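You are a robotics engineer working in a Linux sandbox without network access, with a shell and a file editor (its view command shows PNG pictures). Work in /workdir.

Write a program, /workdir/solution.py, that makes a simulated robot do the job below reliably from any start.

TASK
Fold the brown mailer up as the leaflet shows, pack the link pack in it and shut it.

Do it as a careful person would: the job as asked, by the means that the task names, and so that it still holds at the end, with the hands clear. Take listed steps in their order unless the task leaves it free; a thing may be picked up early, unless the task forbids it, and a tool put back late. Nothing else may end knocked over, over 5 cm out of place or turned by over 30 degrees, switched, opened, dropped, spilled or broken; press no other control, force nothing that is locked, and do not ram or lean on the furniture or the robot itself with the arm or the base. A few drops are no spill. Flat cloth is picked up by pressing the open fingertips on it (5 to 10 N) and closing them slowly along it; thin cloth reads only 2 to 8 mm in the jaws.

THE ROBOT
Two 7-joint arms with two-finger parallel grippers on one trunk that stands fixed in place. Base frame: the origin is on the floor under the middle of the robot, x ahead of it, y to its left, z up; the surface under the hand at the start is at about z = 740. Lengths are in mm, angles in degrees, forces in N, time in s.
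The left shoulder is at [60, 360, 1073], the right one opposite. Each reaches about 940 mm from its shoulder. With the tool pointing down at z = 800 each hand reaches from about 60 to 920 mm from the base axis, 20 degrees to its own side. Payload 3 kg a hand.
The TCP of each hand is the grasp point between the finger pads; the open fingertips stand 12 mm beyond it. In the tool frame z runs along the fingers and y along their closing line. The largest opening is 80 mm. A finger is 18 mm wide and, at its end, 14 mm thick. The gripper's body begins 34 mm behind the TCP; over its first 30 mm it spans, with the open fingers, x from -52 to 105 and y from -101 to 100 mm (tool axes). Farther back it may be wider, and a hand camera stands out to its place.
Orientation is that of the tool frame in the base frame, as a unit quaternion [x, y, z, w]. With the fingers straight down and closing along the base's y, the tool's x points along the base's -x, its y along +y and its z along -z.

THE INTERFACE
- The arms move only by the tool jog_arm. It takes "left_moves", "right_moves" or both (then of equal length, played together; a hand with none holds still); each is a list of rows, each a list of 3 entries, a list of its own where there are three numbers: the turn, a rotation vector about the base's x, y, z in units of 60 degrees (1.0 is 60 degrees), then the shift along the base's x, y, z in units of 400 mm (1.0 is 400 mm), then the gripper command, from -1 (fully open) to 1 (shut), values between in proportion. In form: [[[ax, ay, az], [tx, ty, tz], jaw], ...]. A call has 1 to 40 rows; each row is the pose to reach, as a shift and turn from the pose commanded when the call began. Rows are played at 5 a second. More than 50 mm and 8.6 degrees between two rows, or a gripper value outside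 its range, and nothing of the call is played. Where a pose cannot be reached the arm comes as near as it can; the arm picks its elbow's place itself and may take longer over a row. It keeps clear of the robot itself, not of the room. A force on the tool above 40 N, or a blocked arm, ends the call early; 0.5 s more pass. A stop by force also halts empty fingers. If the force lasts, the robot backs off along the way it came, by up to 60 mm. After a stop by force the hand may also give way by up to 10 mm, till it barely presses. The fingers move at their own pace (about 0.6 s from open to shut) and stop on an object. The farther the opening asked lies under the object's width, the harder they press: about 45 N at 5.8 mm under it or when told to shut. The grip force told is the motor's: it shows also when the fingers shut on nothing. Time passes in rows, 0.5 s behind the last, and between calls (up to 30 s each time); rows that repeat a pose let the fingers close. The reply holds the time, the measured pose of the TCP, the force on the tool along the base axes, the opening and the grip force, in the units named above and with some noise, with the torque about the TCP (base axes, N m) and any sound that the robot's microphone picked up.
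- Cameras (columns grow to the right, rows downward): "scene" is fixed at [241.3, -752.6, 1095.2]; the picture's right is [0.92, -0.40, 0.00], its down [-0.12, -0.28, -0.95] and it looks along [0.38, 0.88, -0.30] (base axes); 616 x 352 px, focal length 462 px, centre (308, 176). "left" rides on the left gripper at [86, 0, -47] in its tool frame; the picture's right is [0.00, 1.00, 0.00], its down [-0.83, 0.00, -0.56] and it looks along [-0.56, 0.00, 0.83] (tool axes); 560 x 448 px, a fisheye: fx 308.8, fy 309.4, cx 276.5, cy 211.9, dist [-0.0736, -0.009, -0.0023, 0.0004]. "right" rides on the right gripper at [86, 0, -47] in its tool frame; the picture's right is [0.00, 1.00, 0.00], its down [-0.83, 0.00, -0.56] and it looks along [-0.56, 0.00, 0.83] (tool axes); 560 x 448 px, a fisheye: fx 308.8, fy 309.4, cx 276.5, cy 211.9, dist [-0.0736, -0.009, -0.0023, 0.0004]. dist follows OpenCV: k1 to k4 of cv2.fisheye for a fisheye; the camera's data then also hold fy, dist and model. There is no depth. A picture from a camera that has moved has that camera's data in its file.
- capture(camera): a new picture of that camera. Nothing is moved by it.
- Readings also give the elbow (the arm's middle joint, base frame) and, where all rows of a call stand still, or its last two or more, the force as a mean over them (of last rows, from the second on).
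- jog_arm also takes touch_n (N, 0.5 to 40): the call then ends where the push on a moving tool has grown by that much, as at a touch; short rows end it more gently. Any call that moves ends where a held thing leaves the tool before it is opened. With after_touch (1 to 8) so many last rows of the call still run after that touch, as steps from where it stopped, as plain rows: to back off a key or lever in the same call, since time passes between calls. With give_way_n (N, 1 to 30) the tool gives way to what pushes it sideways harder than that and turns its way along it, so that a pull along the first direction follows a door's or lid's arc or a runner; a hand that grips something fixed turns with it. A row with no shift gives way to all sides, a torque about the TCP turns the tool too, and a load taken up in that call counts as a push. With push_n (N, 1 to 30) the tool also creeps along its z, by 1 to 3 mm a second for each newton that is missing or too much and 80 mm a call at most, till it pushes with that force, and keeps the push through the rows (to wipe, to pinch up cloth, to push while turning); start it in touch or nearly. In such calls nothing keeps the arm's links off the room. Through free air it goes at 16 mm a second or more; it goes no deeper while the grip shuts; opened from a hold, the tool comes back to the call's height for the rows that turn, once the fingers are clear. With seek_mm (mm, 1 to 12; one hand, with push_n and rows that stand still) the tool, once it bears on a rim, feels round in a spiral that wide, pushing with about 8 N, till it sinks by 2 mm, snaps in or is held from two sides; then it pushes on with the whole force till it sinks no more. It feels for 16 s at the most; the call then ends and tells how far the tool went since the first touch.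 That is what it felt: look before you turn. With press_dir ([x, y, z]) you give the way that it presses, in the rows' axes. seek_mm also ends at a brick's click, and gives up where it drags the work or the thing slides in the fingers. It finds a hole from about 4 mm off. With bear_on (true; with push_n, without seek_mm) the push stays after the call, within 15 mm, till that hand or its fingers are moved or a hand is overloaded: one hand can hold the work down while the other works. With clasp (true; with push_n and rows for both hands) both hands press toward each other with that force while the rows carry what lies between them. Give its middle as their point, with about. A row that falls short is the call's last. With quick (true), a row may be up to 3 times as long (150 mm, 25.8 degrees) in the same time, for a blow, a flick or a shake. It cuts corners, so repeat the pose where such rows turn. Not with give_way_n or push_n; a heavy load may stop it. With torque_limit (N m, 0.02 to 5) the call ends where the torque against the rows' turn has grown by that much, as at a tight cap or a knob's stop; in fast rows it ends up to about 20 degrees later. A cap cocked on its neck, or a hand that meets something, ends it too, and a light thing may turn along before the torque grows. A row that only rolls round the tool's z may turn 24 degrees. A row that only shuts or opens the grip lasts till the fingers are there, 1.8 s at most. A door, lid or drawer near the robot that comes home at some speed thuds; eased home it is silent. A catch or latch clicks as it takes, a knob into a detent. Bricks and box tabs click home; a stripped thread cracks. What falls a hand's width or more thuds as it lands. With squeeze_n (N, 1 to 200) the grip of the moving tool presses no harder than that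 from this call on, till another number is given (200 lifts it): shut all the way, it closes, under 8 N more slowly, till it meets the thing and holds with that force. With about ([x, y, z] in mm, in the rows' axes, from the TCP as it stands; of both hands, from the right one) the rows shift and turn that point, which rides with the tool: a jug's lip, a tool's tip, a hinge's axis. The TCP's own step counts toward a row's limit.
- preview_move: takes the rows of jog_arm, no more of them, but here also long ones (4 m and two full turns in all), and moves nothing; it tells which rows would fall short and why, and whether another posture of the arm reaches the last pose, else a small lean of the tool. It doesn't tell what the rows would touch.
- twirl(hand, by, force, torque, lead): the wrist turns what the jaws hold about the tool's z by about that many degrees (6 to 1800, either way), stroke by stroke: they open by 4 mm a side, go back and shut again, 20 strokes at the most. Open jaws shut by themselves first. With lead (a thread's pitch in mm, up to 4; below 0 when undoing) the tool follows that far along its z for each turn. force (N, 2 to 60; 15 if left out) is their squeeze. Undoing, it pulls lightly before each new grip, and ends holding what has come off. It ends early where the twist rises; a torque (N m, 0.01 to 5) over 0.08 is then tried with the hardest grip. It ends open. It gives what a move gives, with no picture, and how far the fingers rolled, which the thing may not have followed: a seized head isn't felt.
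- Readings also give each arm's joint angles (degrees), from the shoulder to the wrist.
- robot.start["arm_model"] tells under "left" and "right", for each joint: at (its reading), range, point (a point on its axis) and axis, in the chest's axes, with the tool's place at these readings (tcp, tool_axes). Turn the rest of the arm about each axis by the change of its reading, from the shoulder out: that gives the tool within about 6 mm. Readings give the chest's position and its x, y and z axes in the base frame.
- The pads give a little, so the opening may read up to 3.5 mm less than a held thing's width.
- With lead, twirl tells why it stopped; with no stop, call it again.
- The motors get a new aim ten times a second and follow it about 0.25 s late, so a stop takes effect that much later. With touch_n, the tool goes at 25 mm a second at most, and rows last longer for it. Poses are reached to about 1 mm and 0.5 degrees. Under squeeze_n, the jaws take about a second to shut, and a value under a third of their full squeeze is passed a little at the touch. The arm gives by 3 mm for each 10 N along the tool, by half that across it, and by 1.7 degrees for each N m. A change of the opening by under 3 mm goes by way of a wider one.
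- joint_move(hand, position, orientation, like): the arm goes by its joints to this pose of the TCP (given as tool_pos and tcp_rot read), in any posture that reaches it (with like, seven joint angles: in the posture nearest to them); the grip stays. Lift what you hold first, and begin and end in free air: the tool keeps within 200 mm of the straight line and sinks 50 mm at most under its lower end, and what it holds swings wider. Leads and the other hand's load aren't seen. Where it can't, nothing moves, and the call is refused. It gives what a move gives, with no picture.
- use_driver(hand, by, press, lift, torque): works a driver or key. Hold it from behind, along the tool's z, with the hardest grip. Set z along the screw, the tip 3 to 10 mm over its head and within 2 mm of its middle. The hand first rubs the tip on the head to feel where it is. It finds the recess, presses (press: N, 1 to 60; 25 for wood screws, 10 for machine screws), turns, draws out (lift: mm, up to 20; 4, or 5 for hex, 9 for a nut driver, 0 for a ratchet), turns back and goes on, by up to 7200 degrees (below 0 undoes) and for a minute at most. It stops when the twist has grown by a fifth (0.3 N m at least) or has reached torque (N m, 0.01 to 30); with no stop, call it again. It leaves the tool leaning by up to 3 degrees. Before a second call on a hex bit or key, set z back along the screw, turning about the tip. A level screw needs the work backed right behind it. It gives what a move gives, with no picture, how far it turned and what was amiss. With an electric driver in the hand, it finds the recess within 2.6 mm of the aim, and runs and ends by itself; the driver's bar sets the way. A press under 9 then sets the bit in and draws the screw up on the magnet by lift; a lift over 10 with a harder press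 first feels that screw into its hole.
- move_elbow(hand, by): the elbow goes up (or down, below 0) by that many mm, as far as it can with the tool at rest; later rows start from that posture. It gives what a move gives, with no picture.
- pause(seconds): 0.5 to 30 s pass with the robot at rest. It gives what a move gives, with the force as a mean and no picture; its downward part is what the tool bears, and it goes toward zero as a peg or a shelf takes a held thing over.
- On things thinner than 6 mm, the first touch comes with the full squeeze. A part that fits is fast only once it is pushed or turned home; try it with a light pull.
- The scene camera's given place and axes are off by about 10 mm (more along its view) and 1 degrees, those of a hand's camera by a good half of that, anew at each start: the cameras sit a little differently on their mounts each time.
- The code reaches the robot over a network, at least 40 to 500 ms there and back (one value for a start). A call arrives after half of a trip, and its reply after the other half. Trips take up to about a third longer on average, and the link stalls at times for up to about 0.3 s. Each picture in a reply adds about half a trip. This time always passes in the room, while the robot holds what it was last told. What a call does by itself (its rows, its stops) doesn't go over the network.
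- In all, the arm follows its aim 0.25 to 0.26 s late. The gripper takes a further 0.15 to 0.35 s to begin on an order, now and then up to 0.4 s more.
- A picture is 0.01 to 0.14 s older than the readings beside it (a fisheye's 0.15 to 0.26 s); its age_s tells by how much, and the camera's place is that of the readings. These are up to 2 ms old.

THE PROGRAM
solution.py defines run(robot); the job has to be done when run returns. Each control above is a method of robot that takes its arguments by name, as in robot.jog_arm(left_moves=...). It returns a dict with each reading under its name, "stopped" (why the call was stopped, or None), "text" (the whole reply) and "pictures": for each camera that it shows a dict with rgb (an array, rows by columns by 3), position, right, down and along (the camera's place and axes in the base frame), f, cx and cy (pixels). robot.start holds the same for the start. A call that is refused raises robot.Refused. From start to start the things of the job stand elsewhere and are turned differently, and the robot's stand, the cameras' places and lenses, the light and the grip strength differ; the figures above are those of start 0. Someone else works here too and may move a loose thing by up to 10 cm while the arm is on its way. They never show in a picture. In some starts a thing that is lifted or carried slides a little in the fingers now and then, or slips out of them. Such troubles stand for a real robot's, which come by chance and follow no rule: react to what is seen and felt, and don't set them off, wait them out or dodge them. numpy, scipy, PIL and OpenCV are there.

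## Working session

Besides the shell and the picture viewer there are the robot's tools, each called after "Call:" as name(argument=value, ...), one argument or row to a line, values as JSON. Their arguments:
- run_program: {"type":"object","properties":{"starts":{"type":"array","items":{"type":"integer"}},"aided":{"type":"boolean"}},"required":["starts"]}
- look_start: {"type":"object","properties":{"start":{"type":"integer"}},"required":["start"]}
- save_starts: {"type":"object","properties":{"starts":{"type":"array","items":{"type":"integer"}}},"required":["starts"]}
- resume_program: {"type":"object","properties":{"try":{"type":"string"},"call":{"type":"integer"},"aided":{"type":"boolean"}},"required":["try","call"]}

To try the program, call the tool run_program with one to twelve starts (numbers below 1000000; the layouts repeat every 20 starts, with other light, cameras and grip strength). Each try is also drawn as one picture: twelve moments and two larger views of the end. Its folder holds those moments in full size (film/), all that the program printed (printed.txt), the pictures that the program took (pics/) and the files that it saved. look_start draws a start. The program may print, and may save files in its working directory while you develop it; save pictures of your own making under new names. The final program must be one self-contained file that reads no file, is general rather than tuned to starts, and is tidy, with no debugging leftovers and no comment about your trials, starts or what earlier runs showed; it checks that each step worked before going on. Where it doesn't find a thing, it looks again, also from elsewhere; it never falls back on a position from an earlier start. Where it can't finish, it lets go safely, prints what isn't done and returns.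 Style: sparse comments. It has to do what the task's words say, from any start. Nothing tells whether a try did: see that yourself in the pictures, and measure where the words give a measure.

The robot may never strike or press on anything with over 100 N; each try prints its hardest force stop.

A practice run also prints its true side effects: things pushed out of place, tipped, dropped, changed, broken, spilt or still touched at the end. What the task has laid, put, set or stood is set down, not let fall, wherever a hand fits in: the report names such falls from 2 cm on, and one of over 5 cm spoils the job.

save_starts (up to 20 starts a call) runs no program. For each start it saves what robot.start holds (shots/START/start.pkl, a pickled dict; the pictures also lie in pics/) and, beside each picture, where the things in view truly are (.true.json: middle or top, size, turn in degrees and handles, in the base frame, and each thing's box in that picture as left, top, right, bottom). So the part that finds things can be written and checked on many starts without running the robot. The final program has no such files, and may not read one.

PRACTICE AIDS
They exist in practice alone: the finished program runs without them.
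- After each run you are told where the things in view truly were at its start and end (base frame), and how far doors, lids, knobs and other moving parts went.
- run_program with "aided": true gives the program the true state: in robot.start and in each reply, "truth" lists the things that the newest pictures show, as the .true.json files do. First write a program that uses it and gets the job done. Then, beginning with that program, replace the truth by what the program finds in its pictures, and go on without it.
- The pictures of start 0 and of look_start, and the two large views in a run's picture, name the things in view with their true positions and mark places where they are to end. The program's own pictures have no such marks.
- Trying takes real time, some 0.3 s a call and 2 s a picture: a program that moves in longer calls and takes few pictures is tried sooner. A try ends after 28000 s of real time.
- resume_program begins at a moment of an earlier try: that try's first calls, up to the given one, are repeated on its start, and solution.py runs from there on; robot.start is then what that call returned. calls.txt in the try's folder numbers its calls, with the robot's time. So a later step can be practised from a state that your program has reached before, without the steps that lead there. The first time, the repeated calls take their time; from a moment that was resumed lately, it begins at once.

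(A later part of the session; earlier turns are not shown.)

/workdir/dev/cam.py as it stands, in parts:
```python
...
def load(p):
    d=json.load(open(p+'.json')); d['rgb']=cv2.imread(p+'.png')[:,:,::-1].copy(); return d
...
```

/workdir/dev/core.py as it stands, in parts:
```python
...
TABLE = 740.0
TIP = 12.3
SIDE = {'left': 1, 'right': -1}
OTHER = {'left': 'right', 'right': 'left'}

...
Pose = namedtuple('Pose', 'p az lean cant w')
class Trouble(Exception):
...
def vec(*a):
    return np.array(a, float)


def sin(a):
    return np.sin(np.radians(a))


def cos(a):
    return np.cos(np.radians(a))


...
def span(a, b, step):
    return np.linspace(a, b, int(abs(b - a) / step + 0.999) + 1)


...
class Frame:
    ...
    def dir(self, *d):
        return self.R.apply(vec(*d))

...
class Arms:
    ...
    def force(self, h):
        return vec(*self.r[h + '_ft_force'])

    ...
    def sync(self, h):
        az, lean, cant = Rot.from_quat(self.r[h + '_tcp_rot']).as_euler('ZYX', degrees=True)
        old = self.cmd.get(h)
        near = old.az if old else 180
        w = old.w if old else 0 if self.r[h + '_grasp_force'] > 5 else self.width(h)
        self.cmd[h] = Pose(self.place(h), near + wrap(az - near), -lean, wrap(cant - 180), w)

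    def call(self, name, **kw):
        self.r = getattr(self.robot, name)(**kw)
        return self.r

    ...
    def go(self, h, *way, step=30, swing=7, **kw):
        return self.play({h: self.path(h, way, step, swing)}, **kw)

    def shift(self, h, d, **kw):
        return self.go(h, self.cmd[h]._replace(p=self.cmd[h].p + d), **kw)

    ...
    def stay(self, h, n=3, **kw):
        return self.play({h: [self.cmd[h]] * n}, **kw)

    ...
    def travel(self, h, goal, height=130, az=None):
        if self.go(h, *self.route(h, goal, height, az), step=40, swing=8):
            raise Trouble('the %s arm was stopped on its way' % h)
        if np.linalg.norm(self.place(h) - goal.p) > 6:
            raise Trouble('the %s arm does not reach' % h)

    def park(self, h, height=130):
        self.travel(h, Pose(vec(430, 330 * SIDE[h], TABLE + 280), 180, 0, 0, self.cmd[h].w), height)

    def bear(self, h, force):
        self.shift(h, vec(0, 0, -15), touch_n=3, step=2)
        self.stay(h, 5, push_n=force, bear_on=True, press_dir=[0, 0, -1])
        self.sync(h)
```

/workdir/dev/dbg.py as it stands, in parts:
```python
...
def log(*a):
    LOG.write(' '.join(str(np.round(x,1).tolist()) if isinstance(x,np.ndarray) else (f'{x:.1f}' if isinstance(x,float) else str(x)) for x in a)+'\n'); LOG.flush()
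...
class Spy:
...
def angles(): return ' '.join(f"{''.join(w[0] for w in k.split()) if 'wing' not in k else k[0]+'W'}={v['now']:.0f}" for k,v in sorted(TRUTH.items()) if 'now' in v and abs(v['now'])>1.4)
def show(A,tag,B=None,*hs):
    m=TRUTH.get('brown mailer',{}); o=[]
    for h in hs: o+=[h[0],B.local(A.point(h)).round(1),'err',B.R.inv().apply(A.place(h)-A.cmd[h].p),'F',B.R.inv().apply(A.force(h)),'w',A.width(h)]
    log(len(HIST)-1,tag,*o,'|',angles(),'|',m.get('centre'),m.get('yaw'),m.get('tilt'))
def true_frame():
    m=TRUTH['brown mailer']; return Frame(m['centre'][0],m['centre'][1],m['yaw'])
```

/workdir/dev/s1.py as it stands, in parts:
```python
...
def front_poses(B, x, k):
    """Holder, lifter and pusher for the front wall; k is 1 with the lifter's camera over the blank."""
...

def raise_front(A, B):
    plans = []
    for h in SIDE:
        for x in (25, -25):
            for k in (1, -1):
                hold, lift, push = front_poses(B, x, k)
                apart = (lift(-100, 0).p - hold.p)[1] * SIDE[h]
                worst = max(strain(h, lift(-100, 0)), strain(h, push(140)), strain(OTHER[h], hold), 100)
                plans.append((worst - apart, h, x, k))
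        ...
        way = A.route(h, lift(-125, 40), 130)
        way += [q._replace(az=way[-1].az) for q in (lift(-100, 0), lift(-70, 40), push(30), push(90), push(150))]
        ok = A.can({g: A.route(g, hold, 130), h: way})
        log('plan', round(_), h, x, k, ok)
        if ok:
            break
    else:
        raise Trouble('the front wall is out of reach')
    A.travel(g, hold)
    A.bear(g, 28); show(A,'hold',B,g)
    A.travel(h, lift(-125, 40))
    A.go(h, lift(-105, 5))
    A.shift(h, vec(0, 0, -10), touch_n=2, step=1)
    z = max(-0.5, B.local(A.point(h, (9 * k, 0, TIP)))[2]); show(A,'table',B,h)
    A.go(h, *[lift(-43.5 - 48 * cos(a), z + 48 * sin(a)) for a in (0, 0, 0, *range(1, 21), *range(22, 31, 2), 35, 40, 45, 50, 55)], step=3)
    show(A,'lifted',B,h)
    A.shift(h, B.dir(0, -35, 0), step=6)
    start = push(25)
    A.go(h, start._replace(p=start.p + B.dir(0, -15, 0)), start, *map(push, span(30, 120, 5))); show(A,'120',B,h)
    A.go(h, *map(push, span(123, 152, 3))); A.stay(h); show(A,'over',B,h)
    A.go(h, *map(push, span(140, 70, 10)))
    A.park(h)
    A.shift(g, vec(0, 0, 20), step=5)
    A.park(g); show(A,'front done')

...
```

Call:
run_program(
  starts=[16,0],
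  aided=true,
)

```text
start 16: the program ran to its end; ended at 68 s after 27 calls; force stops 1, the hardest at 40 N; side effects: none; picture: runs/024_start16/film.png
truly, at the start (base frame, mm): brown mailer middle [464.0, -106.0, 741.0], turned -148.0 degrees; link pack middle [446.0, 184.0, 755.0], turned -1.0 degrees; brown mailer inside top [466.0, -109.0, 743.0], turned -148.0 degrees; brown mailer right lid wing middle [468.0, -281.0, 741.0], turned to 0.0 degrees (shut 90.0, open 0.0); brown mailer tuck flap middle [580.0, -293.0, 741.0], turned to -0.0 degrees (shut 90.0, open 0.0); brown mailer lid middle [543.0, -233.0, 741.0], turned to -0.0 degrees (shut 90.0, open 0.0); brown mailer right back ear middle [416.0, -222.0, 741.0], turned to 0.0 degrees (shut 90.0, open 0.0); brown mailer back wall middle [504.0, -170.0, 741.0], turned to -0.0 degrees (shut 90.0, open 0.0); brown mailer left lid wing middle [619.0, -187.0, 741.0], turned to 0.0 degrees (shut 90.0, open 0.0); brown mailer right outer wall middle [373.0, -162.0, 741.0], turned to -0.0 degrees (shut 90.0, open 0.0); brown mailer right wall top middle [350.0, -177.0, 741.0], turned to -0.0 degrees (shut 90.0, open 0.0); brown mailer left back ear middle [590.0, -115.0, 741.0], turned to 0.0 degrees (shut 90.0, open 0.0); brown mailer right inner wall middle [327.0, -191.0, 741.0], turned to 0.0 degrees (shut 90.0, open 0.0); brown mailer left front ear middle [512.0, 11.0, 741.0], turned to -0.0 degrees (shut 90.0, open 0.0); brown mailer left outer wall middle [556.0, -49.0, 741.0], turned to -0.0 degrees (shut 90.0, open 0.0); brown mailer right front ear middle [339.0, -96.0, 741.0], turned to -0.0 degrees (shut 90.0, open 0.0)
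truly, at the end (base frame, mm): brown mailer middle [468.0, -112.0, 742.0], turned -149.0 degrees; link pack middle [446.0, 184.0, 755.0], turned -1.0 degrees; brown mailer inside top [470.0, -115.0, 743.0], turned -149.0 degrees; brown mailer right lid wing middle [469.0, -287.0, 742.0], turned to -0.0 degrees (shut 90.0, open 0.0); brown mailer right back ear middle [419.0, -228.0, 742.0], turned to 0.0 degrees (shut 90.0, open 0.0); brown mailer lid middle [545.0, -240.0, 742.0], turned to -0.0 degrees (shut 90.0, open 0.0); brown mailer tuck flap middle [581.0, -300.0, 742.0], turned to -0.0 degrees (shut 90.0, open 0.0); brown mailer right wall top middle [352.0, -181.0, 742.0], turned to -0.0 degrees (shut 90.0, open 0.0); brown mailer right inner wall middle [329.0, -195.0, 742.0], turned to -0.0 degrees (shut 90.0, open 0.0); brown mailer back wall middle [507.0, -176.0, 742.0], turned to 0.1 degrees (shut 90.0, open 0.0); brown mailer right outer wall middle [376.0, -167.0, 742.0], turned to 0.0 degrees (shut 90.0, open 0.0); brown mailer left lid wing middle [622.0, -195.0, 742.0], turned to 0.0 degrees (shut 90.0, open 0.0); brown mailer right front ear middle [342.0, -101.0, 742.0], turned to 0.0 degrees (shut 90.0, open 0.0); brown mailer left back ear middle [593.0, -123.0, 742.0], turned to 0.0 degrees (shut 90.0, open 0.0); brown mailer front wall middle [429.0, -47.0, 742.0], turned to 0.6 degrees (shut 90.0, open 0.0); brown mailer left outer wall middle [560.0, -56.0, 742.0], turned to 0.0 degrees (shut 90.0, open 0.0)
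truly, parts that move: brown mailer right lid wing turns from 90 (shut) to 0 (open) degrees: 0 at the start, 0 to 0 on the way, -0 at the end; brown mailer tuck flap turns from 90 (shut) to 0 (open) degrees: -0 at the start, -0 to -0 on the way, -0 at the end; brown mailer lid turns from 90 (shut) to 0 (open) degrees: -0 at the start, -0 to -0 on the way, -0 at the end; brown mailer right back ear turns from 90 (shut) to 0 (open) degrees: 0 at the start, 0 to 0 on the way, 0 at the end; brown mailer back wall turns from 90 (shut) to 0 (open) degrees: -0 at the start, -0 to 0.1 on the way, 0.1 at the end; brown mailer left lid wing turns from 90 (shut) to 0 (open) degrees: 0 at the start, 0 to 0 on the way, 0 at the end; brown mailer right outer wall turns from 90 (shut) to 0 (open) degrees: -0 at the start, -0 to -0 on the way, 0 at the end; brown mailer right wall top turns from 90 (shut) to 0 (open) degrees: -0 at the start, -0 to -0 on the way, -0 at the end

start 0: the program crashed; ended at 66 s after 19 calls; force stops 0; side effects: none; picture: runs/024_start0/film.png
truly, at the start (base frame, mm): brown mailer middle [512.0, -82.0, 741.0], turned 119.0 degrees; link pack middle [705.0, 158.0, 755.0], turned 112.0 degrees; brown mailer inside top [508.0, -84.0, 743.0], turned 119.0 degrees; brown mailer left inner wall middle [591.0, -222.0, 741.0], turned to -0.0 degrees (shut 90.0, open 0.0); brown mailer left wall top middle [578.0, -199.0, 741.0], turned to -0.0 degrees (shut 90.0, open 0.0); brown mailer left outer wall middle [565.0, -175.0, 741.0], turned to -0.0 degrees (shut 90.0, open 0.0); brown mailer left back ear middle [497.0, -207.0, 741.0], turned to 0.0 degrees (shut 90.0, open 0.0); brown mailer left front ear middle [626.0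, -134.0, 741.0], turned to -0.0 degrees (shut 90.0, open 0.0); brown mailer left lid wing middle [424.0, -233.0, 741.0], turned to 0.0 degrees (shut 90.0, open 0.0); brown mailer back wall middle [446.0, -119.0, 741.0], turned to -0.0 degrees (shut 90.0, open 0.0); brown mailer front wall middle [577.0, -45.0, 741.0], turned to 0.0 degrees (shut 90.0, open 0.0); brown mailer right front ear middle [526.0, 44.0, 741.0], turned to -0.0 degrees (shut 90.0, open 0.0); brown mailer lid middle [381.0, -155.0, 741.0], turned to -0.0 degrees (shut 90.0, open 0.0); brown mailer right inner wall middle [432.0, 59.0, 741.0], turned to 0.0 degrees (shut 90.0, open 0.0); brown mailer right wall top middle [445.0, 36.0, 741.0], turned to 0.0 degrees (shut 90.0, open 0.0); brown mailer tuck flap middle [320.0, -190.0, 741.0], turned to -0.0 degrees (shut 90.0, open 0.0)
truly, at the end (base frame, mm): brown mailer middle [511.0, -82.0, 742.0], turned 120.0 degrees; link pack middle [705.0, 158.0, 755.0], turned 112.0 degrees; brown mailer inside top [508.0, -84.0, 743.0], turned 120.0 degrees; brown mailer left lid wing middle [425.0, -233.0, 742.0], turned to -0.0 degrees (shut 90.0, open 0.0); brown mailer left back ear middle [497.0, -207.0, 742.0], turned to 0.0 degrees (shut 90.0, open 0.0); brown mailer tuck flap middle [320.0, -190.0, 742.0], turned to -0.0 degrees (shut 90.0, open 0.0); brown mailer lid middle [382.0, -155.0, 742.0], turned to -0.0 degrees (shut 90.0, open 0.0); brown mailer left inner wall middle [591.0, -222.0, 742.0], turned to -0.0 degrees (shut 90.0, open 0.0); brown mailer left wall top middle [578.0, -199.0, 742.0], turned to -0.0 degrees (shut 90.0, open 0.0); brown mailer left outer wall middle [565.0, -175.0, 742.0], turned to 0.1 degrees (shut 90.0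, open 0.0); brown mailer back wall middle [446.0, -119.0, 742.0], turned to 0.0 degrees (shut 90.0, open 0.0); brown mailer right lid wing middle [337.0, -79.0, 742.0], turned to -0.0 degrees (shut 90.0, open 0.0); brown mailer left front ear middle [626.0, -134.0, 743.0], turned to 0.0 degrees (shut 90.0, open 0.0); brown mailer right inner wall middle [432.0, 59.0, 742.0], turned to -0.0 degrees (shut 90.0, open 0.0); brown mailer right wall top middle [445.0, 36.0, 742.0], turned to -0.0 degrees (shut 90.0, open 0.0); brown mailer right back ear middle [397.0, -30.0, 742.0], turned to 0.0 degrees (shut 90.0, open 0.0)
truly, parts that move: brown mailer left inner wall turns from 90 (shut) to 0 (open) degrees: -0 at the start, -0 to -0 on the way, -0 at the end; brown mailer left wall top turns from 90 (shut) to 0 (open) degrees: -0 at the start, -0 to -0 on the way, -0 at the end; brown mailer left outer wall turns from 90 (shut) to 0 (open) degrees: -0 at the start, -0 to 0.1 on the way, 0.1 at the end; brown mailer left back ear turns from 90 (shut) to 0 (open) degrees: 0 at the start, 0 to 0 on the way, 0 at the end; brown mailer left front ear turns from 90 (shut) to 0 (open) degrees: -0 at the start, -0 to -0 on the way, 0 at the end; brown mailer left lid wing turns from 90 (shut) to 0 (open) degrees: 0 at the start, 0 to 0 on the way, -0 at the end; brown mailer back wall turns from 90 (shut) to 0 (open) degrees: -0 at the start, -0 to -0 on the way, 0 at the end; brown mailer front wall turns from 90 (shut) to 0 (open) degrees: 0 at the start, 0 to 3.1 on the way, 3.1 at the end
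Traceback (most recent call last):
  File "solution.py", line 303, in run
    raise_front(A,true_frame())
    ~~~~~~~~~~~^^^^^^^^^^^^^^^^
  File "solution.py", line 269, in raise_front
    A.park(g); show(A,'front done')
    ~~~~~~^^^
  File "solution.py", line 181, in park
    self.travel(h, Pose(vec(430, 330 * SIDE[h], TABLE + 280), 180, 0, 0, self.cmd[h].w), height)
    ~~~~~~~~~~~^^^^^^^^^^^^^^^^^^^^^^^^^^^^^^^^^^^^^^^^^^^^^^^^^^^^^^^^^^^^^^^^^^^^^^^^^^^^^^^^^
  File "solution.py", line 178, in travel
    raise Trouble('the %s arm does not reach' % h)
<run_path>.Trouble: the right arm does not reach
```

```bash
cd /workdir; ./lg 2
```

```text
== 024_start0
plan -8 left 25 -1 True
6 hold r [-24.3, 15.7, 8.6] err [0.0, 0.0, 0.0] F [-0.4, 2.8, 29.4] w 79.9 |  | [512.0, -82.0, 741.0] 119.0 0
9 table l [25.6, -112.8, 0.4] err [0.0, 0.0, 0.0] F [0.2, -0.2, 0.0] w 0.0 |  | [512.0, -82.0, 741.0] 119.0 0
11 lifted l [24.4, -80.8, 39.8] err [-0.6, -0.8, 0.1] F [1.0, -0.2, -0.9] w 0.0 | fw=3 | [511.0, -82.0, 741.0] 120.0 0
13 120 l [25.6, -44.7, 29.6] err [0.6, -0.9, 0.2] F [0.1, 0.0, 0.5] w 0.0 | fw=3 | [511.0, -82.0, 741.0] 120.0 0
15 over l [24.5, -30.4, 16.5] err [-0.5, -0.6, 0.4] F [0.7, 0.6, -0.8] w 0.0 | fw=3 | [511.0, -82.0, 741.0] 120.0 0
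== 024_start16
plan -39 left -25 -1 True
6 hold r [25.3, 15.0, 8.5] err [0.0, 0.0, 0.0] F [7.6, -1.9, 28.5] w 79.9 |  | [464.0, -106.0, 741.0] -148.0 0
  STOP 9 stopped in row 7 (left hand): the force on the tool passed its limit at 40 N (the readings are from after the stop); the commanded
9 table l [-25.6, -112.9, 0.5] err [0.0, 0.0, 0.0] F [-0.7, -0.2, 0.7] w 0.3 |  | [465.0, -106.0, 741.0] -148.0 0
11 lifted l [-24.6, -80.9, 39.1] err [0.4, -0.8, -0.7] F [0.5, 0.4, -0.6] w 0.3 |  | [468.0, -112.0, 741.0] -149.0 0
13 120 l [-25.5, -44.2, 28.3] err [-0.5, -0.5, -1.1] F [0.7, -0.1, 0.4] w 0.3 |  | [468.0, -112.0, 741.0] -149.0 0
15 over l [-25.0, -30.1, 15.5] err [-0.1, -0.3, -0.6] F [0.3, 0.5, 0.0] w 0.3 |  | [468.0, -112.0, 741.0] -149.0 0
19 front done |  | [468.0, -112.0, 742.0] -149.0 0
22 pinch r [-42.0, -55.6, 20.1] err [-2.0, -1.3, -1.2] F [0.1, 0.1, 0.6] w 0.1 |  | [468.0, -112.0, 742.0] -149.0 0
23 carried r [-40.1, -54.6, 21.3] err [-0.2, -0.3, 0.0] F [0.2, -0.0, 0.5] w 0.1 |  | [468.0, -112.0, 742.0] -149.0 0
27 end |  | [468.0, -112.0, 742.0] -149.0 0
```

```bash
cd /workdir; cat dev/e3.py; cat dev/bl.py; cat runs/024_start16/calls.txt | cut -c1-200; ./clr 024_start16 20; ./clr 024_start0 20; python3 - <<'E'
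import pickle,numpy as np
H=pickle.load(open('/workdir/runs/024_start16/hist.pkl','rb'))
for i in range(4,12):
    r=H[i]; print(i,r['tag'],r['left_tool_pos'],r['left_ft_force'],r['right_tool_pos'],r['right_ft_force'],r['left_joint angles'],r.get('stopped'))
E
```

```text
def run(robot):
    b=Bot(robot); B=Blank(b)
    b.both([(V(520,250,950),lean(270,0),0)],[(V(520,-200,950),lean(90,0),50)])
    R=B.lean(270,42)
    b.go('right',tip(B.p(10,25,60),R,(-9,0,12),70),tip(B.p(10,25,10),R,(-9,0,12),70))
    hold(b,'right',28); h='left'
    R=B.lean(90,-1); off=(9,0,12.3); x=-25
    b.go(h,tip(B.p(x,-115,40),R,off),tip(B.p(x,-103,5),R,off))
    b.shift(h,V(0,0,-10),touch_n=2,step=1); b.show('table',h)
    p0=b.cmd[h][0]+B.d(0,-99.5-B.inv(b.cmd[h][0]+R.apply(off))[1]+8,0)
    def arc(a):
        t=np.radians(a); return (p0+B.d(0,48*(1-np.cos(t)),48*np.sin(t)),R)
    for A in ([0,0,0],[1,2,3,4,5],[6,7,8,9,10],[11,12,13,14,15],[16,17,18,19,20],[22,24,26,28,30],[35,40,45],[50,55]):
        b.go(h,*map(arc,A)); still(b,h,8); log(A[-1],B.inv(b.pose(h)[0]+b.pose(h)[1].apply(off)),B.R.inv().apply(b.force(h)),b.truth()['front wall']['now'],b.truth()['brown mailer']['centre'])
    if b.truth()['front wall']['now']<20: return
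    b.shift(h,B.d(0,-30,0),step=4); b.show('rel',h)
    for t in (1,5,20):
        b.call('pause',seconds=t); b.show('wait')
    R=B.lean(90,42)
    b.go(h,tip(B.p(-40,-125,30),R,(9,0,12)))
    b.go(h,tip(B.p(-40,-125,15),R,(9,0,12)))
    for a in (70,90,110,130,150,170):
        def at(a,r=36):
            t=np.radians(a); return tip(B.p(-40,-51.5-r*np.cos(t)-1.5*np.sin(t),max(15,1.5+r*np.sin(t)-1.5*np.cos(t))),R,(9,0,12))
        b.go(h,*[at(x) for x in range(10,a+1,10)],step=10); still(b,h,8); b.show(f'push {a}',h)
        b.go(h,*[at(x) for x in range(a,9,-10)],step=20); b.show('rel')
        for t in (2,10):
            b.call('pause',seconds=t); b.show('wait')
    b.look('left')
    for t in (30,30):
        b.call('pause',seconds=t); b.show('wait')
class Blank:
    def __init__(s,b):
        m=b.truth()['brown mailer']; s.c=V(m['centre'][0],m['centre'][1],740); s.yaw=m['yaw']; s.R=rot([0,0,1],s.yaw)
    def p(s,x,y=None,z=None): return s.c+s.R.apply(x if y is None else V(x,y,z))
    def d(s,x,y,z): return s.R.apply(V(x,y,z))
    def lean(s,az,t): return lean(s.yaw+az,t)
    def inv(s,p): return s.R.inv().apply(p-s.c)
def tip(p,R,off=(0,0,12),*w): return (p-R.apply(off),R,*w)
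def still(b,h,n=4): return b.play({h:[(*b.cmd[h],b.w[h])]*n})
def hold(b,h,n=20):
    b.shift(h,V(0,0,-15),touch_n=3,step=2)
    b.play({h:[(*b.cmd[h],b.w[h])]*5},push_n=n,bear_on=True,press_dir=[0,0,-1]); b.show('hold',h); b.sync(h)
1 2.7 s jog_arm
2 4.7 s jog_arm
3 5.0 s preview_move
4 8.9 s jog_arm
5 10.8 s jog_arm
6 12.5 s jog_arm
7 16.4 s jog_arm
8 17.6 s jog_arm
9 19.5 s jog_arm
10 28.4 s jog_arm
11 29.5 s jog_arm
12 31.5 s jog_arm
13 36.8 s jog_arm
14 39.8 s jog_arm
15 41.1 s jog_arm
16 43.5 s jog_arm
17 47.4 s jog_arm
18 49.0 s jog_arm
19 53.0 s jog_arm
20 53.2 s capture
21 57.3 s jog_arm
22 58.7 s jog_arm
23 61.4 s jog_arm
24 62.8 s jog_arm
25 63.9 s jog_arm
26 67.5 s jog_arm
27 67.7 s capture
14:L:bbox-R:cam 19.6; 14:L:body-R:cam 14.8
14:L:bbox-R:cam 17.4; 14:L:body-R:cam 15.7
4 jog_arm [430.1, 329.4, 1019.5] [-1.6, 0.3, 0.2] [453.3, -139.5, 765.1] [-0.4, -0.2, 0.3] [6.5, -27.5, -1.7, 154.5, -1.0, 53.0, 5.6] None
5 jog_arm [430.3, 329.4, 1019.4] [0.8, 0.1, -0.8] [454.8, -139.1, 758.1] [1.3, -0.4, 0.0] [6.5, -27.5, -1.8, 154.5, -1.0, 53.0, 5.6] stopped in row 5 (right hand): the force on the tool changed by as much as was asked; the commanded pose now lies on the row's line, as far along as the tool got
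6 jog_arm [429.8, 329.5, 1019.6] [-0.4, 0.0, -0.7] [454.9, -139.1, 757.6] [-7.5, -2.4, 28.5] [6.5, -27.5, -1.8, 154.5, -1.0, 53.0, 5.6] None
7 jog_arm [416.1, 19.8, 791.1] [-0.3, -0.4, -0.3] [455.0, -139.1, 757.6] [-7.2, -0.5, 26.8] [30.8, 23.5, 11.1, 136.8, -12.7, 21.6, -5.2] None
8 jog_arm [426.3, 2.6, 756.5] [0.5, 0.3, -0.2] [455.0, -139.1, 757.6] [-7.2, -0.4, 29.4] [33.2, 30.8, 9.1, 131.3, -14.5, 19.9, -3.2] None
9 jog_arm [426.0, 3.2, 752.8] [0.5, 0.5, 0.7] [455.2, -139.3, 758.0] [-1.2, 0.2, 2.8] [33.5, 31.2, 8.8, 131.5, -14.8, 19.1, -2.9] stopped in row 7 (left hand): the force on the tool passed its limit at 40 N (the readings are from after the stop); the commanded pose is now the measured one
10 jog_arm [440.2, -22.2, 788.7] [0.5, -0.9, 0.6] [455.3, -139.7, 758.1] [0.7, -1.4, 2.3] [32.9, 28.6, 11.1, 127.4, -12.7, 25.9, -3.9] None
11 jog_arm [442.1, -24.6, 791.4] [-0.2, -0.6, -0.6] [455.3, -139.7, 758.1] [0.8, -1.3, 4.0] [32.9, 28.6, 11.2, 126.9, -12.6, 26.5, -3.9] None
```

View /workdir/runs/024_start16/film.png

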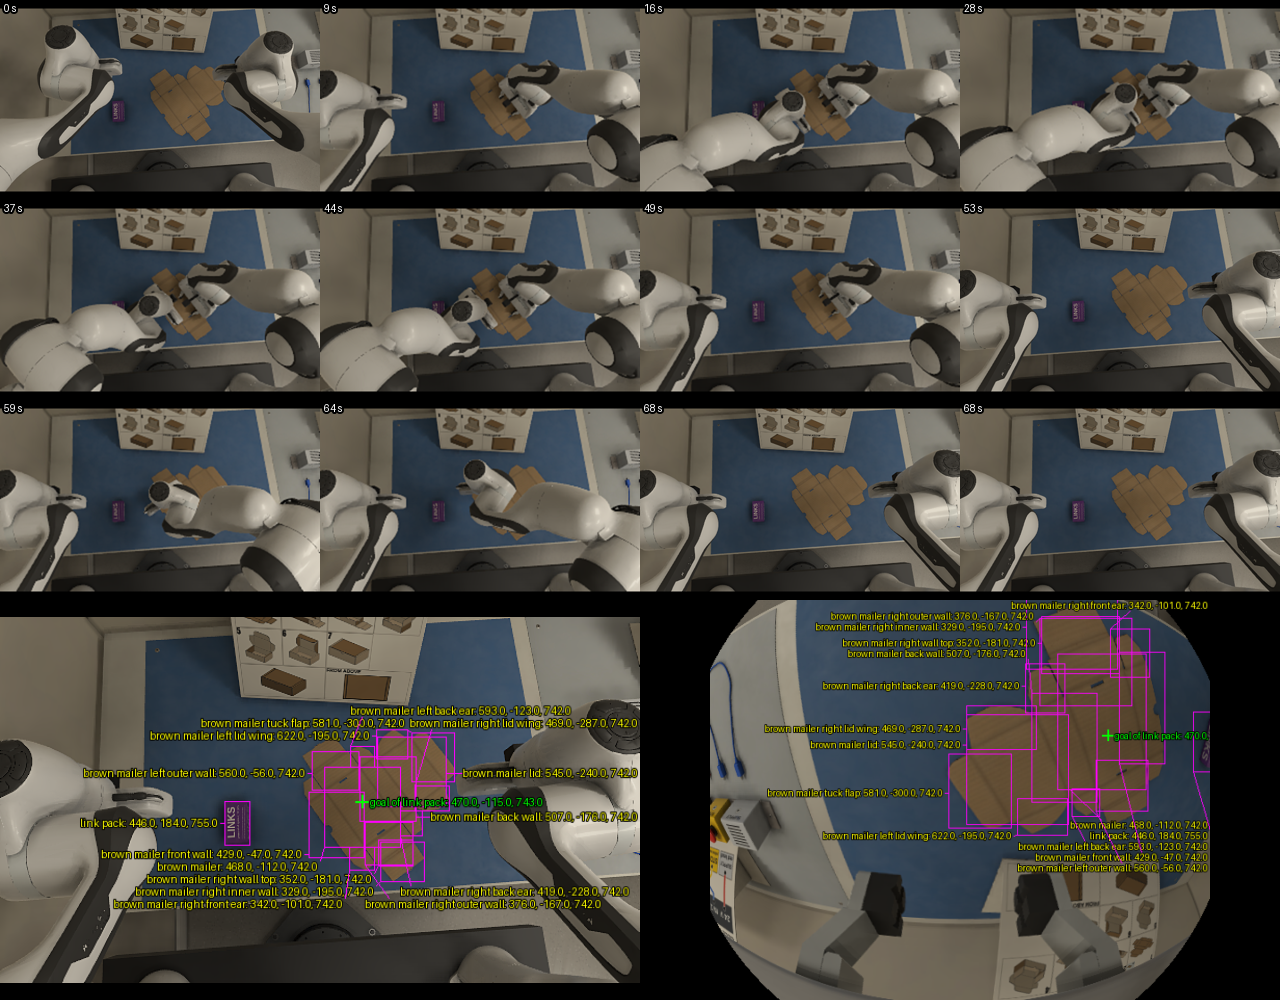

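```bash
cd /workdir; python3 - <<'E'
s=open('dev/core.py').read()
s=s.replace("""        self.travel(h, Pose(vec(430, 330 * SIDE[h], TABLE + 280), 180, 0, 0, self.cmd[h].w), height)
""","""        a, home = self.cmd[h], vec(430, 330 * SIDE[h], TABLE + 280)
        up = a._replace(p=vec(*a.p[:2], max(a.p[2], TABLE + height)))
        self.go(h, up, up._replace(p=(up.p + home) / 2), step=40)
        self.call('joint_move', hand=h, position=home.tolist(), orientation=[0, 1, 0, 0], like=HOME[h])
        self.cmd[h] = Pose(home, 180, 0, 0, a.w)
        self.sync(h)
""")
s=s.replace("""OTHER = {""","""HOME = {'left': [6, -27, -2, 154, -1, 53, 6], 'right': [6, -27, -2, 154, -1, 53, 6]}
OTHER = {""")
open('dev/core.py','w').write(s)
E
python3 - <<'E'
import pickle,numpy as np
H=pickle.load(open('/workdir/runs/024_start16/hist.pkl','rb'))
print(H[2]['right_joint angles'],H[2]['left_joint angles']); print(H[0]['arm_model']['left']['range'])
E
cat > dev/e13.py <<'E'
def run(robot):
    A=Arms(Spy(robot)); A.park('left'); A.park('right'); B=true_frame()
    h,g,x,k='left','right',25,-1
    hold,lift,push=front_poses(B,x,k); edge=(9*k,0,TIP)
    A.travel(g,hold); A.travel(h,lift(-125,40))
    A.go(h,lift(-105,2)); A.stay(h); show(A,'2',B,h)
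    A.shift(h,vec(0,0,-5),touch_n=1.5,step=0.3); show(A,'table',B,h); A.stay(h,4); show(A,'table',B,h)
    A.bear(g,28); show(A,'hold',B,g)
    A.shift(h,B.dir(0,5.5+8,0),step=1.5); A.stay(h,4); show(A,'in',B,h,g)
    p=A.cmd[h]
    def arc(a): return p._replace(p=p.p+B.dir(0,48*(1-cos(a)),48*sin(a)))
    for a in (2,4,6,8,10,12,14,16,18,20,25,30,40,50):
        A.go(h,arc(a),step=0.8); A.stay(h); show(A,a,B,h)
    A.shift(h,B.dir(0,-35,0),step=6)
    A.park(h); A.park(g); show(A,'end',B,h,g)
E
./mk core dbg s1 e13
```

```text
[2.2, -27.6, 2.2, 154.4, 1.3, 53.2, 3.3] [6.5, -27.5, -1.8, 154.5, -1.0, 53.0, 5.6]
[[-164.0, 164.0], [-99.0, 99.0], [-164.0, 164.0], [6.0, 174.0], [-164.0, 164.0], [-33.0, 179.0], [-209.0, 119.0]]
```

Call:
run_program(
  starts=[0],
  aided=true,
)

```text
start 0: the program ran to its end; ended at 95 s after 47 calls; force stops 0; side effects: none; picture: runs/025_start0/film.png
truly, at the start (base frame, mm): brown mailer middle [512.0, -82.0, 741.0], turned 119.0 degrees; link pack middle [705.0, 158.0, 755.0], turned 112.0 degrees; brown mailer inside top [508.0, -84.0, 743.0], turned 119.0 degrees; brown mailer left inner wall middle [591.0, -222.0, 741.0], turned to -0.0 degrees (shut 90.0, open 0.0); brown mailer left wall top middle [578.0, -199.0, 741.0], turned to -0.0 degrees (shut 90.0, open 0.0); brown mailer left outer wall middle [565.0, -175.0, 741.0], turned to -0.0 degrees (shut 90.0, open 0.0); brown mailer left back ear middle [497.0, -207.0, 741.0], turned to 0.0 degrees (shut 90.0, open 0.0); brown mailer left front ear middle [626.0, -134.0, 741.0], turned to -0.0 degrees (shut 90.0, open 0.0); brown mailer left lid wing middle [424.0, -233.0, 741.0], turned to 0.0 degrees (shut 90.0, open 0.0); brown mailer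 back wall middle [446.0, -119.0, 741.0], turned to -0.0 degrees (shut 90.0, open 0.0); brown mailer front wall middle [577.0, -45.0, 741.0], turned to 0.0 degrees (shut 90.0, open 0.0); brown mailer right front ear middle [526.0, 44.0, 741.0], turned to -0.0 degrees (shut 90.0, open 0.0); brown mailer lid middle [381.0, -155.0, 741.0], turned to -0.0 degrees (shut 90.0, open 0.0); brown mailer right inner wall middle [432.0, 59.0, 741.0], turned to 0.0 degrees (shut 90.0, open 0.0); brown mailer right wall top middle [445.0, 36.0, 741.0], turned to 0.0 degrees (shut 90.0, open 0.0); brown mailer tuck flap middle [320.0, -190.0, 741.0], turned to -0.0 degrees (shut 90.0, open 0.0)
truly, at the end (base frame, mm): brown mailer middle [511.0, -82.0, 741.0], turned 120.0 degrees; link pack middle [705.0, 158.0, 755.0], turned 112.0 degrees; brown mailer inside top [507.0, -84.0, 743.0], turned 120.0 degrees; brown mailer left lid wing middle [424.0, -234.0, 742.0], turned to 0.0 degrees (shut 90.0, open 0.0); brown mailer left back ear middle [497.0, -207.0, 742.0], turned to 0.1 degrees (shut 90.0, open 0.0); brown mailer tuck flap middle [320.0, -191.0, 742.0], turned to -0.0 degrees (shut 90.0, open 0.0); brown mailer lid middle [381.0, -156.0, 742.0], turned to -0.0 degrees (shut 90.0, open 0.0); brown mailer left inner wall middle [591.0, -222.0, 742.0], turned to -0.0 degrees (shut 90.0, open 0.0); brown mailer left wall top middle [578.0, -199.0, 742.0], turned to -0.0 degrees (shut 90.0, open 0.0); brown mailer left outer wall middle [564.0, -175.0, 742.0], turned to 0.1 degrees (shut 90.0, open 0.0); brown mailer back wall middle [445.0, -120.0, 742.0], turned to 0.0 degrees (shut 90.0, open 0.0); brown mailer right lid wing middle [336.0, -80.0, 742.0], turned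 to -0.0 degrees (shut 90.0, open 0.0); brown mailer right inner wall middle [430.0, 58.0, 742.0], turned to -0.0 degrees (shut 90.0, open 0.0); brown mailer left front ear middle [626.0, -134.0, 742.0], turned to 0.0 degrees (shut 90.0, open 0.0); brown mailer right wall top middle [443.0, 35.0, 742.0], turned to -0.0 degrees (shut 90.0, open 0.0); brown mailer right front ear middle [524.0, 43.0, 742.0], turned to 0.0 degrees (shut 90.0, open 0.0)
truly, parts that move: brown mailer left inner wall turns from 90 (shut) to 0 (open) degrees: -0 at the start, -0 to -0 on the way, -0 at the end; brown mailer left wall top turns from 90 (shut) to 0 (open) degrees: -0 at the start, -0 to -0 on the way, -0 at the end; brown mailer left outer wall turns from 90 (shut) to 0 (open) degrees: -0 at the start, -0 to 0.1 on the way, 0.1 at the end; brown mailer left back ear turns from 90 (shut) to 0 (open) degrees: 0 at the start, 0 to 0.1 on the way, 0.1 at the end; brown mailer left front ear turns from 90 (shut) to 0 (open) degrees: -0 at the start, -0 to -0 on the way, 0 at the end; brown mailer left lid wing turns from 90 (shut) to 0 (open) degrees: 0 at the start, 0 to 0 on the way, 0 at the end; brown mailer back wall turns from 90 (shut) to 0 (open) degrees: -0 at the start, -0 to -0 on the way, 0 at the end; brown mailer front wall turns from 90 (shut) to 0 (open) degrees: 0 at the start, 0 to 13.2 on the way, 0 at the end
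```

```bash
cd /workdir; ./lg; tail -5 $(ls -d runs/*|tail -1)/calls.txt
```

```text
8 2 l [25.0, -113.9, 2.4] err [0.0, 0.1, 0.2] F [0.1, -0.6, -0.2] w 0.0 |  | [512.0, -82.0, 741.0] 119.0 0
9 table l [24.9, -114.1, 0.2] err [0.0, 0.0, 0.0] F [0.5, -0.5, 0.1] w 0.0 |  | [512.0, -82.0, 741.0] 119.0 0
10 table l [24.9, -114.0, 0.2] err [-0.1, 0.0, 0.0] F [0.2, -0.5, -0.3] w 0.0 |  | [512.0, -82.0, 741.0] 119.0 0
12 hold r [-24.2, 13.8, 8.7] err [0.0, 0.0, 0.0] F [-0.5, 2.4, 29.1] w 79.9 |  | [512.0, -82.0, 741.0] 119.0 0
14 in l [25.9, -107.5, 1.8] err [1.0, -6.7, 1.6] F [-0.0, -13.7, 0.0] w 0.0 r [-24.1, 13.9, 8.7] err [0.0, 0.1, 0.0] F [0.3, 4.0, 28.8] w 79.6 | fw=2 | [511.0, -82.0, 741.0] 120.0 0
16 2 l [25.8, -107.3, 2.6] err [0.8, -6.7, 0.7] F [1.1, -13.2, -1.1] w 0.0 | fw=2 | [511.0, -82.0, 741.0] 120.0 0
18 4 l [26.1, -106.9, 4.6] err [1.2, -6.3, 1.1] F [-0.8, -12.6, -0.4] w 0.0 | fw=5 | [511.0, -82.0, 741.0] 120.0 0
20 6 l [26.2, -106.5, 5.8] err [1.3, -6.1, 0.6] F [-0.2, -11.5, -1.0] w 0.0 | fw=6 | [511.0, -82.0, 741.0] 120.0 0
22 8 l [26.3, -106.4, 7.7] err [1.4, -6.1, 0.8] F [-0.3, -12.7, -1.0] w 0.0 | fw=8 | [511.0, -82.0, 741.0] 120.0 0
24 10 l [26.5, -106.3, 8.9] err [1.5, -6.3, 0.4] F [0.9, -12.6, -2.1] w 0.0 | fw=10 | [511.0, -82.0, 741.0] 120.0 0
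26 12 l [26.6, -105.6, 11.2] err [1.7, -6.0, 1.0] F [0.5, -11.5, -0.3] w 0.0 | fw=12 | [511.0, -82.0, 741.0] 120.0 0
28 14 l [26.0, -105.2, 12.8] err [1.0, -5.9, 1.0] F [0.7, -10.7, -0.1] w 0.0 | fw=13 | [511.0, -82.0, 741.0] 120.0 0
30 16 l [25.9, -104.9, 13.9] err [0.9, -6.0, 0.5] F [1.1, -12.4, -1.0] w 0.0 | fw=13 | [511.0, -82.0, 741.0] 120.0 0
32 18 l [25.5, -97.8, 15.6] err [0.6, 0.4, 0.6] F [-0.2, 0.5, 0.6] w 0.0 |  | [511.0, -82.0, 741.0] 120.0 0
34 20 l [24.8, -97.8, 17.3] err [-0.1, -0.1, 0.7] F [0.4, -0.2, 0.0] w 0.0 |  | [511.0, -82.0, 741.0] 120.0 0
36 25 l [25.2, -95.6, 21.2] err [0.3, 0.5, 0.7] F [-0.9, 0.7, -0.6] w 0.0 |  | [511.0, -82.0, 741.0] 120.0 0
38 30 l [25.0, -93.8, 24.8] err [0.1, 0.4, 0.6] F [0.1, -0.3, 1.0] w 0.0 |  | [511.0, -82.0, 741.0] 120.0 0
40 40 l [25.2, -89.1, 32.0] err [0.3, 0.3, 0.9] F [0.3, 0.4, -0.9] w 0.0 |  | [511.0, -82.0, 741.0] 120.0 0
42 50 l [25.5, -82.9, 37.1] err [0.6, 0.6, 0.1] F [0.2, -0.0, -0.6] w 0.0 |  | [511.0, -82.0, 741.0] 120.0 0
47 end l [399.2, -128.5, 267.2] err [-0.5, -0.2, -0.2] F [0.1, -0.2, -0.3] w 0.0 r [-177.0, 192.1, 267.6] err [0.0, 0.0, 0.0] F [-0.7, 0.7, 0.8] w 80.1 |  | [511.0, -82.0, 741.0] 120.0 0
43 80.1 s jog_arm
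44 83.4 s jog_arm
45 87.5 s joint_move
46 89.8 s jog_arm
47 94.5 s joint_move
```

```bash
cd /workdir
python3 - <<'E'
s=open('dev/s1.py').read()
a=s.index("    A.travel(g, hold)"); b=s.index("    A.shift(h, B.dir(0, -35, 0), step=6)")
s=s[:a]+"""    A.travel(g, hold)
    A.travel(h, lift(-125, 40))
    A.go(h, lift(-105, 2))
    A.shift(h, vec(0, 0, -5), touch_n=1.5, step=0.3); show(A,'table',B,h)
    A.bear(g, 29); show(A,'hold',B,g)
    prise(A, h, B.dir(0, 1, 0), 48, 21, 55)
    show(A,'lifted',B,h,g)
"""+s[b:]
s=s.replace("def raise_front","""def prise(A, h, inward, radius, force, angle):
    \"\"\"Presses the fingertip against the edge of a flat panel and takes the edge up by friction.\"\"\"
    A.shift(h, inward * 10, step=1.5)
    for _ in range(6):
        A.stay(h)
        missing = force + A.force(h) @ inward; log('   N',force-missing,A.force(h),angles())
        if missing < 2:
            break
        A.shift(h, inward * min(missing / 2.2, 5), step=1.5)
    else:
        raise Trouble('the edge gives no hold')
    q, give = A.cmd[h], force / 2.1
    A.go(h, *[q._replace(p=q.p + inward * (radius - give) * (1 - cos(a)) + vec(0, 0, (radius - 0.6 * give) * sin(a)))
              for a in span(0, angle, 2)])


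def raise_front""")
open('dev/s1.py','w').write(s)
E
./mk core dbg s1 e12
```

```text
(no output)
```

Call:
run_program(
  starts=[16,0],
  aided=true,
)

```text
start 16: the program ran to its end; ended at 76 s after 35 calls; force stops 0; side effects: none; picture: runs/026_start16/film.png
truly, at the start (base frame, mm): brown mailer middle [464.0, -106.0, 741.0], turned -148.0 degrees; link pack middle [446.0, 184.0, 755.0], turned -1.0 degrees; brown mailer inside top [466.0, -109.0, 743.0], turned -148.0 degrees; brown mailer right lid wing middle [468.0, -281.0, 741.0], turned to 0.0 degrees (shut 90.0, open 0.0); brown mailer tuck flap middle [580.0, -293.0, 741.0], turned to -0.0 degrees (shut 90.0, open 0.0); brown mailer lid middle [543.0, -233.0, 741.0], turned to -0.0 degrees (shut 90.0, open 0.0); brown mailer right back ear middle [416.0, -222.0, 741.0], turned to 0.0 degrees (shut 90.0, open 0.0); brown mailer back wall middle [504.0, -170.0, 741.0], turned to -0.0 degrees (shut 90.0, open 0.0); brown mailer left lid wing middle [619.0, -187.0, 741.0], turned to 0.0 degrees (shut 90.0, open 0.0); brown mailer right outer wall middle [373.0, -162.0, 741.0], turned to -0.0 degrees (shut 90.0, open 0.0); brown mailer right wall top middle [350.0, -177.0, 741.0], turned to -0.0 degrees (shut 90.0, open 0.0); brown mailer left back ear middle [590.0, -115.0, 741.0], turned to 0.0 degrees (shut 90.0, open 0.0); brown mailer right inner wall middle [327.0, -191.0, 741.0], turned to 0.0 degrees (shut 90.0, open 0.0); brown mailer left front ear middle [512.0, 11.0, 741.0], turned to -0.0 degrees (shut 90.0, open 0.0); brown mailer left outer wall middle [556.0, -49.0, 741.0], turned to -0.0 degrees (shut 90.0, open 0.0); brown mailer right front ear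 middle [339.0, -96.0, 741.0], turned to -0.0 degrees (shut 90.0, open 0.0)
truly, at the end (base frame, mm): brown mailer middle [469.0, -90.0, 742.0], turned 180.0 degrees; link pack middle [446.0, 184.0, 755.0], turned -1.0 degrees; brown mailer inside top [469.0, -94.0, 743.0], turned 180.0 degrees; brown mailer tuck flap middle [468.0, -310.0, 742.0], turned to -0.0 degrees (shut 90.0, open 0.0); brown mailer lid middle [468.0, -240.0, 742.0], turned to 0.4 degrees (shut 90.0, open 0.0); brown mailer right lid wing middle [379.0, -241.0, 742.0], turned to 0.0 degrees (shut 90.0, open 0.0); brown mailer left lid wing middle [557.0, -241.0, 742.0], turned to 0.2 degrees (shut 90.0, open 0.0); brown mailer back wall middle [468.0, -166.0, 742.0], turned to 0.4 degrees (shut 90.0, open 0.0); brown mailer right back ear middle [366.0, -164.0, 742.0], turned to 0.1 degrees (shut 90.0, open 0.0); brown mailer left back ear middle [570.0, -165.0, 742.0], turned to 0.2 degrees (shut 90.0, open 0.0); brown mailer right outer wall middle [361.0, -90.0, 742.0], turned to 0.1 degrees (shut 90.0, open 0.0); brown mailer right wall top middle [334.0, -90.0, 742.0], turned to -0.0 degrees (shut 90.0, open 0.0); brown mailer right inner wall middle [307.0, -90.0, 742.0], turned to -0.0 degrees (shut 90.0, open 0.0); brown mailer front wall middle [469.0, -33.0, 765.0], turned to 76.5 degrees (shut 90.0, open 0.0); brown mailer left outer wall middle [576.0, -91.0, 742.0], turned to 0.2 degrees (shut 90.0, open 0.0); brown mailer right front ear middle [367.0, -33.0, 764.0], turned to -0.4 degrees (shut 90.0, open 0.0)
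truly, parts that move: brown mailer right lid wing turns from 90 (shut) to 0 (open) degrees: 0 at the start, 0 to 0 on the way, 0 at the end; brown mailer tuck flap turns from 90 (shut) to 0 (open) degrees: -0 at the start, -0 to -0 on the way, -0 at the end; brown mailer lid turns from 90 (shut) to 0 (open) degrees: -0 at the start, -0 to 0.4 on the way, 0.4 at the end; brown mailer right back ear turns from 90 (shut) to 0 (open) degrees: 0 at the start, 0 to 0.1 on the way, 0.1 at the end; brown mailer back wall turns from 90 (shut) to 0 (open) degrees: -0 at the start, -0 to 0.7 on the way, 0.4 at the end; brown mailer left lid wing turns from 90 (shut) to 0 (open) degrees: 0 at the start, 0 to 0.2 on the way, 0.2 at the end; brown mailer right outer wall turns from 90 (shut) to 0 (open) degrees: -0 at the start, -0 to 0.1 on the way, 0.1 at the end; brown mailer right wall top turns from 90 (shut) to 0 (open) degrees: -0 at the start, -0 to -0 on the way, -0 at the end

start 0: the program ran to its end; ended at 97 s after 37 calls; force stops 0; side effects: none; picture: runs/026_start0/film.png
truly, at the start (base frame, mm): brown mailer middle [512.0, -82.0, 741.0], turned 119.0 degrees; link pack middle [705.0, 158.0, 755.0], turned 112.0 degrees; brown mailer inside top [508.0, -84.0, 743.0], turned 119.0 degrees; brown mailer left inner wall middle [591.0, -222.0, 741.0], turned to -0.0 degrees (shut 90.0, open 0.0); brown mailer left wall top middle [578.0, -199.0, 741.0], turned to -0.0 degrees (shut 90.0, open 0.0); brown mailer left outer wall middle [565.0, -175.0, 741.0], turned to -0.0 degrees (shut 90.0, open 0.0); brown mailer left back ear middle [497.0, -207.0, 741.0], turned to 0.0 degrees (shut 90.0, open 0.0); brown mailer left front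 ear middle [626.0, -134.0, 741.0], turned to -0.0 degrees (shut 90.0, open 0.0); brown mailer left lid wing middle [424.0, -233.0, 741.0], turned to 0.0 degrees (shut 90.0, open 0.0); brown mailer back wall middle [446.0, -119.0, 741.0], turned to -0.0 degrees (shut 90.0, open 0.0); brown mailer front wall middle [577.0, -45.0, 741.0], turned to 0.0 degrees (shut 90.0, open 0.0); brown mailer right front ear middle [526.0, 44.0, 741.0], turned to -0.0 degrees (shut 90.0, open 0.0); brown mailer lid middle [381.0, -155.0, 741.0], turned to -0.0 degrees (shut 90.0, open 0.0); brown mailer right inner wall middle [432.0, 59.0, 741.0], turned to 0.0 degrees (shut 90.0, open 0.0); brown mailer right wall top middle [445.0, 36.0, 741.0], turned to 0.0 degrees (shut 90.0, open 0.0); brown mailer tuck flap middle [320.0, -190.0, 741.0], turned to -0.0 degrees (shut 90.0, open 0.0)
truly, at the end (base frame, mm): brown mailer middle [511.0, -90.0, 742.0], turned 180.0 degrees; link pack middle [705.0, 158.0, 755.0], turned 112.0 degrees; brown mailer inside top [511.0, -94.0, 743.0], turned 180.0 degrees; brown mailer tuck flap middle [510.0, -310.0, 741.0], turned to -0.0 degrees (shut 90.0, open 0.0); brown mailer right lid wing middle [421.0, -241.0, 742.0], turned to 0.0 degrees (shut 90.0, open 0.0); brown mailer lid middle [510.0, -240.0, 742.0], turned to 0.0 degrees (shut 90.0, open 0.0); brown mailer right back ear middle [408.0, -164.0, 742.0], turned to 0.0 degrees (shut 90.0, open 0.0); brown mailer back wall middle [510.0, -166.0, 742.0], turned to -0.0 degrees (shut 90.0, open 0.0); brown mailer left lid wing middle [599.0, -241.0, 742.0], turned to 0.1 degrees (shut 90.0, open 0.0); brown mailer right outer wall middle [403.0, -90.0, 742.0], turned to 0.3 degrees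 (shut 90.0, open 0.0); brown mailer right wall top middle [376.0, -90.0, 742.0], turned to -0.0 degrees (shut 90.0, open 0.0); brown mailer left back ear middle [612.0, -165.0, 742.0], turned to 0.2 degrees (shut 90.0, open 0.0); brown mailer right inner wall middle [349.0, -90.0, 742.0], turned to -0.0 degrees (shut 90.0, open 0.0); brown mailer right front ear middle [409.0, -33.0, 763.0], turned to -1.0 degrees (shut 90.0, open 0.0); brown mailer front wall middle [511.0, -33.0, 765.0], turned to 77.0 degrees (shut 90.0, open 0.0); brown mailer left outer wall middle [618.0, -91.0, 742.0], turned to 0.3 degrees (shut 90.0, open 0.0)
truly, parts that move: brown mailer left inner wall turns from 90 (shut) to 0 (open) degrees: -0 at the start, -0 to -0 on the way, -0 at the end; brown mailer left wall top turns from 90 (shut) to 0 (open) degrees: -0 at the start, -0 to -0 on the way, -0 at the end; brown mailer left outer wall turns from 90 (shut) to 0 (open) degrees: -0 at the start, -0 to 0.3 on the way, 0.3 at the end; brown mailer left back ear turns from 90 (shut) to 0 (open) degrees: 0 at the start, 0 to 0.2 on the way, 0.2 at the end; brown mailer left front ear turns from 90 (shut) to 0 (open) degrees: -0 at the start, -14.3 to -0 on the way, -1 at the end; brown mailer left lid wing turns from 90 (shut) to 0 (open) degrees: 0 at the start, 0 to 0.1 on the way, 0.1 at the end; brown mailer back wall turns from 90 (shut) to 0 (open) degrees: -0 at the start, -0 to -0 on the way, -0 at the end; brown mailer front wall turns from 90 (shut) to 0 (open) degrees: 0 at the start, 0 to 141.4 on the way, 77 at the end
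```

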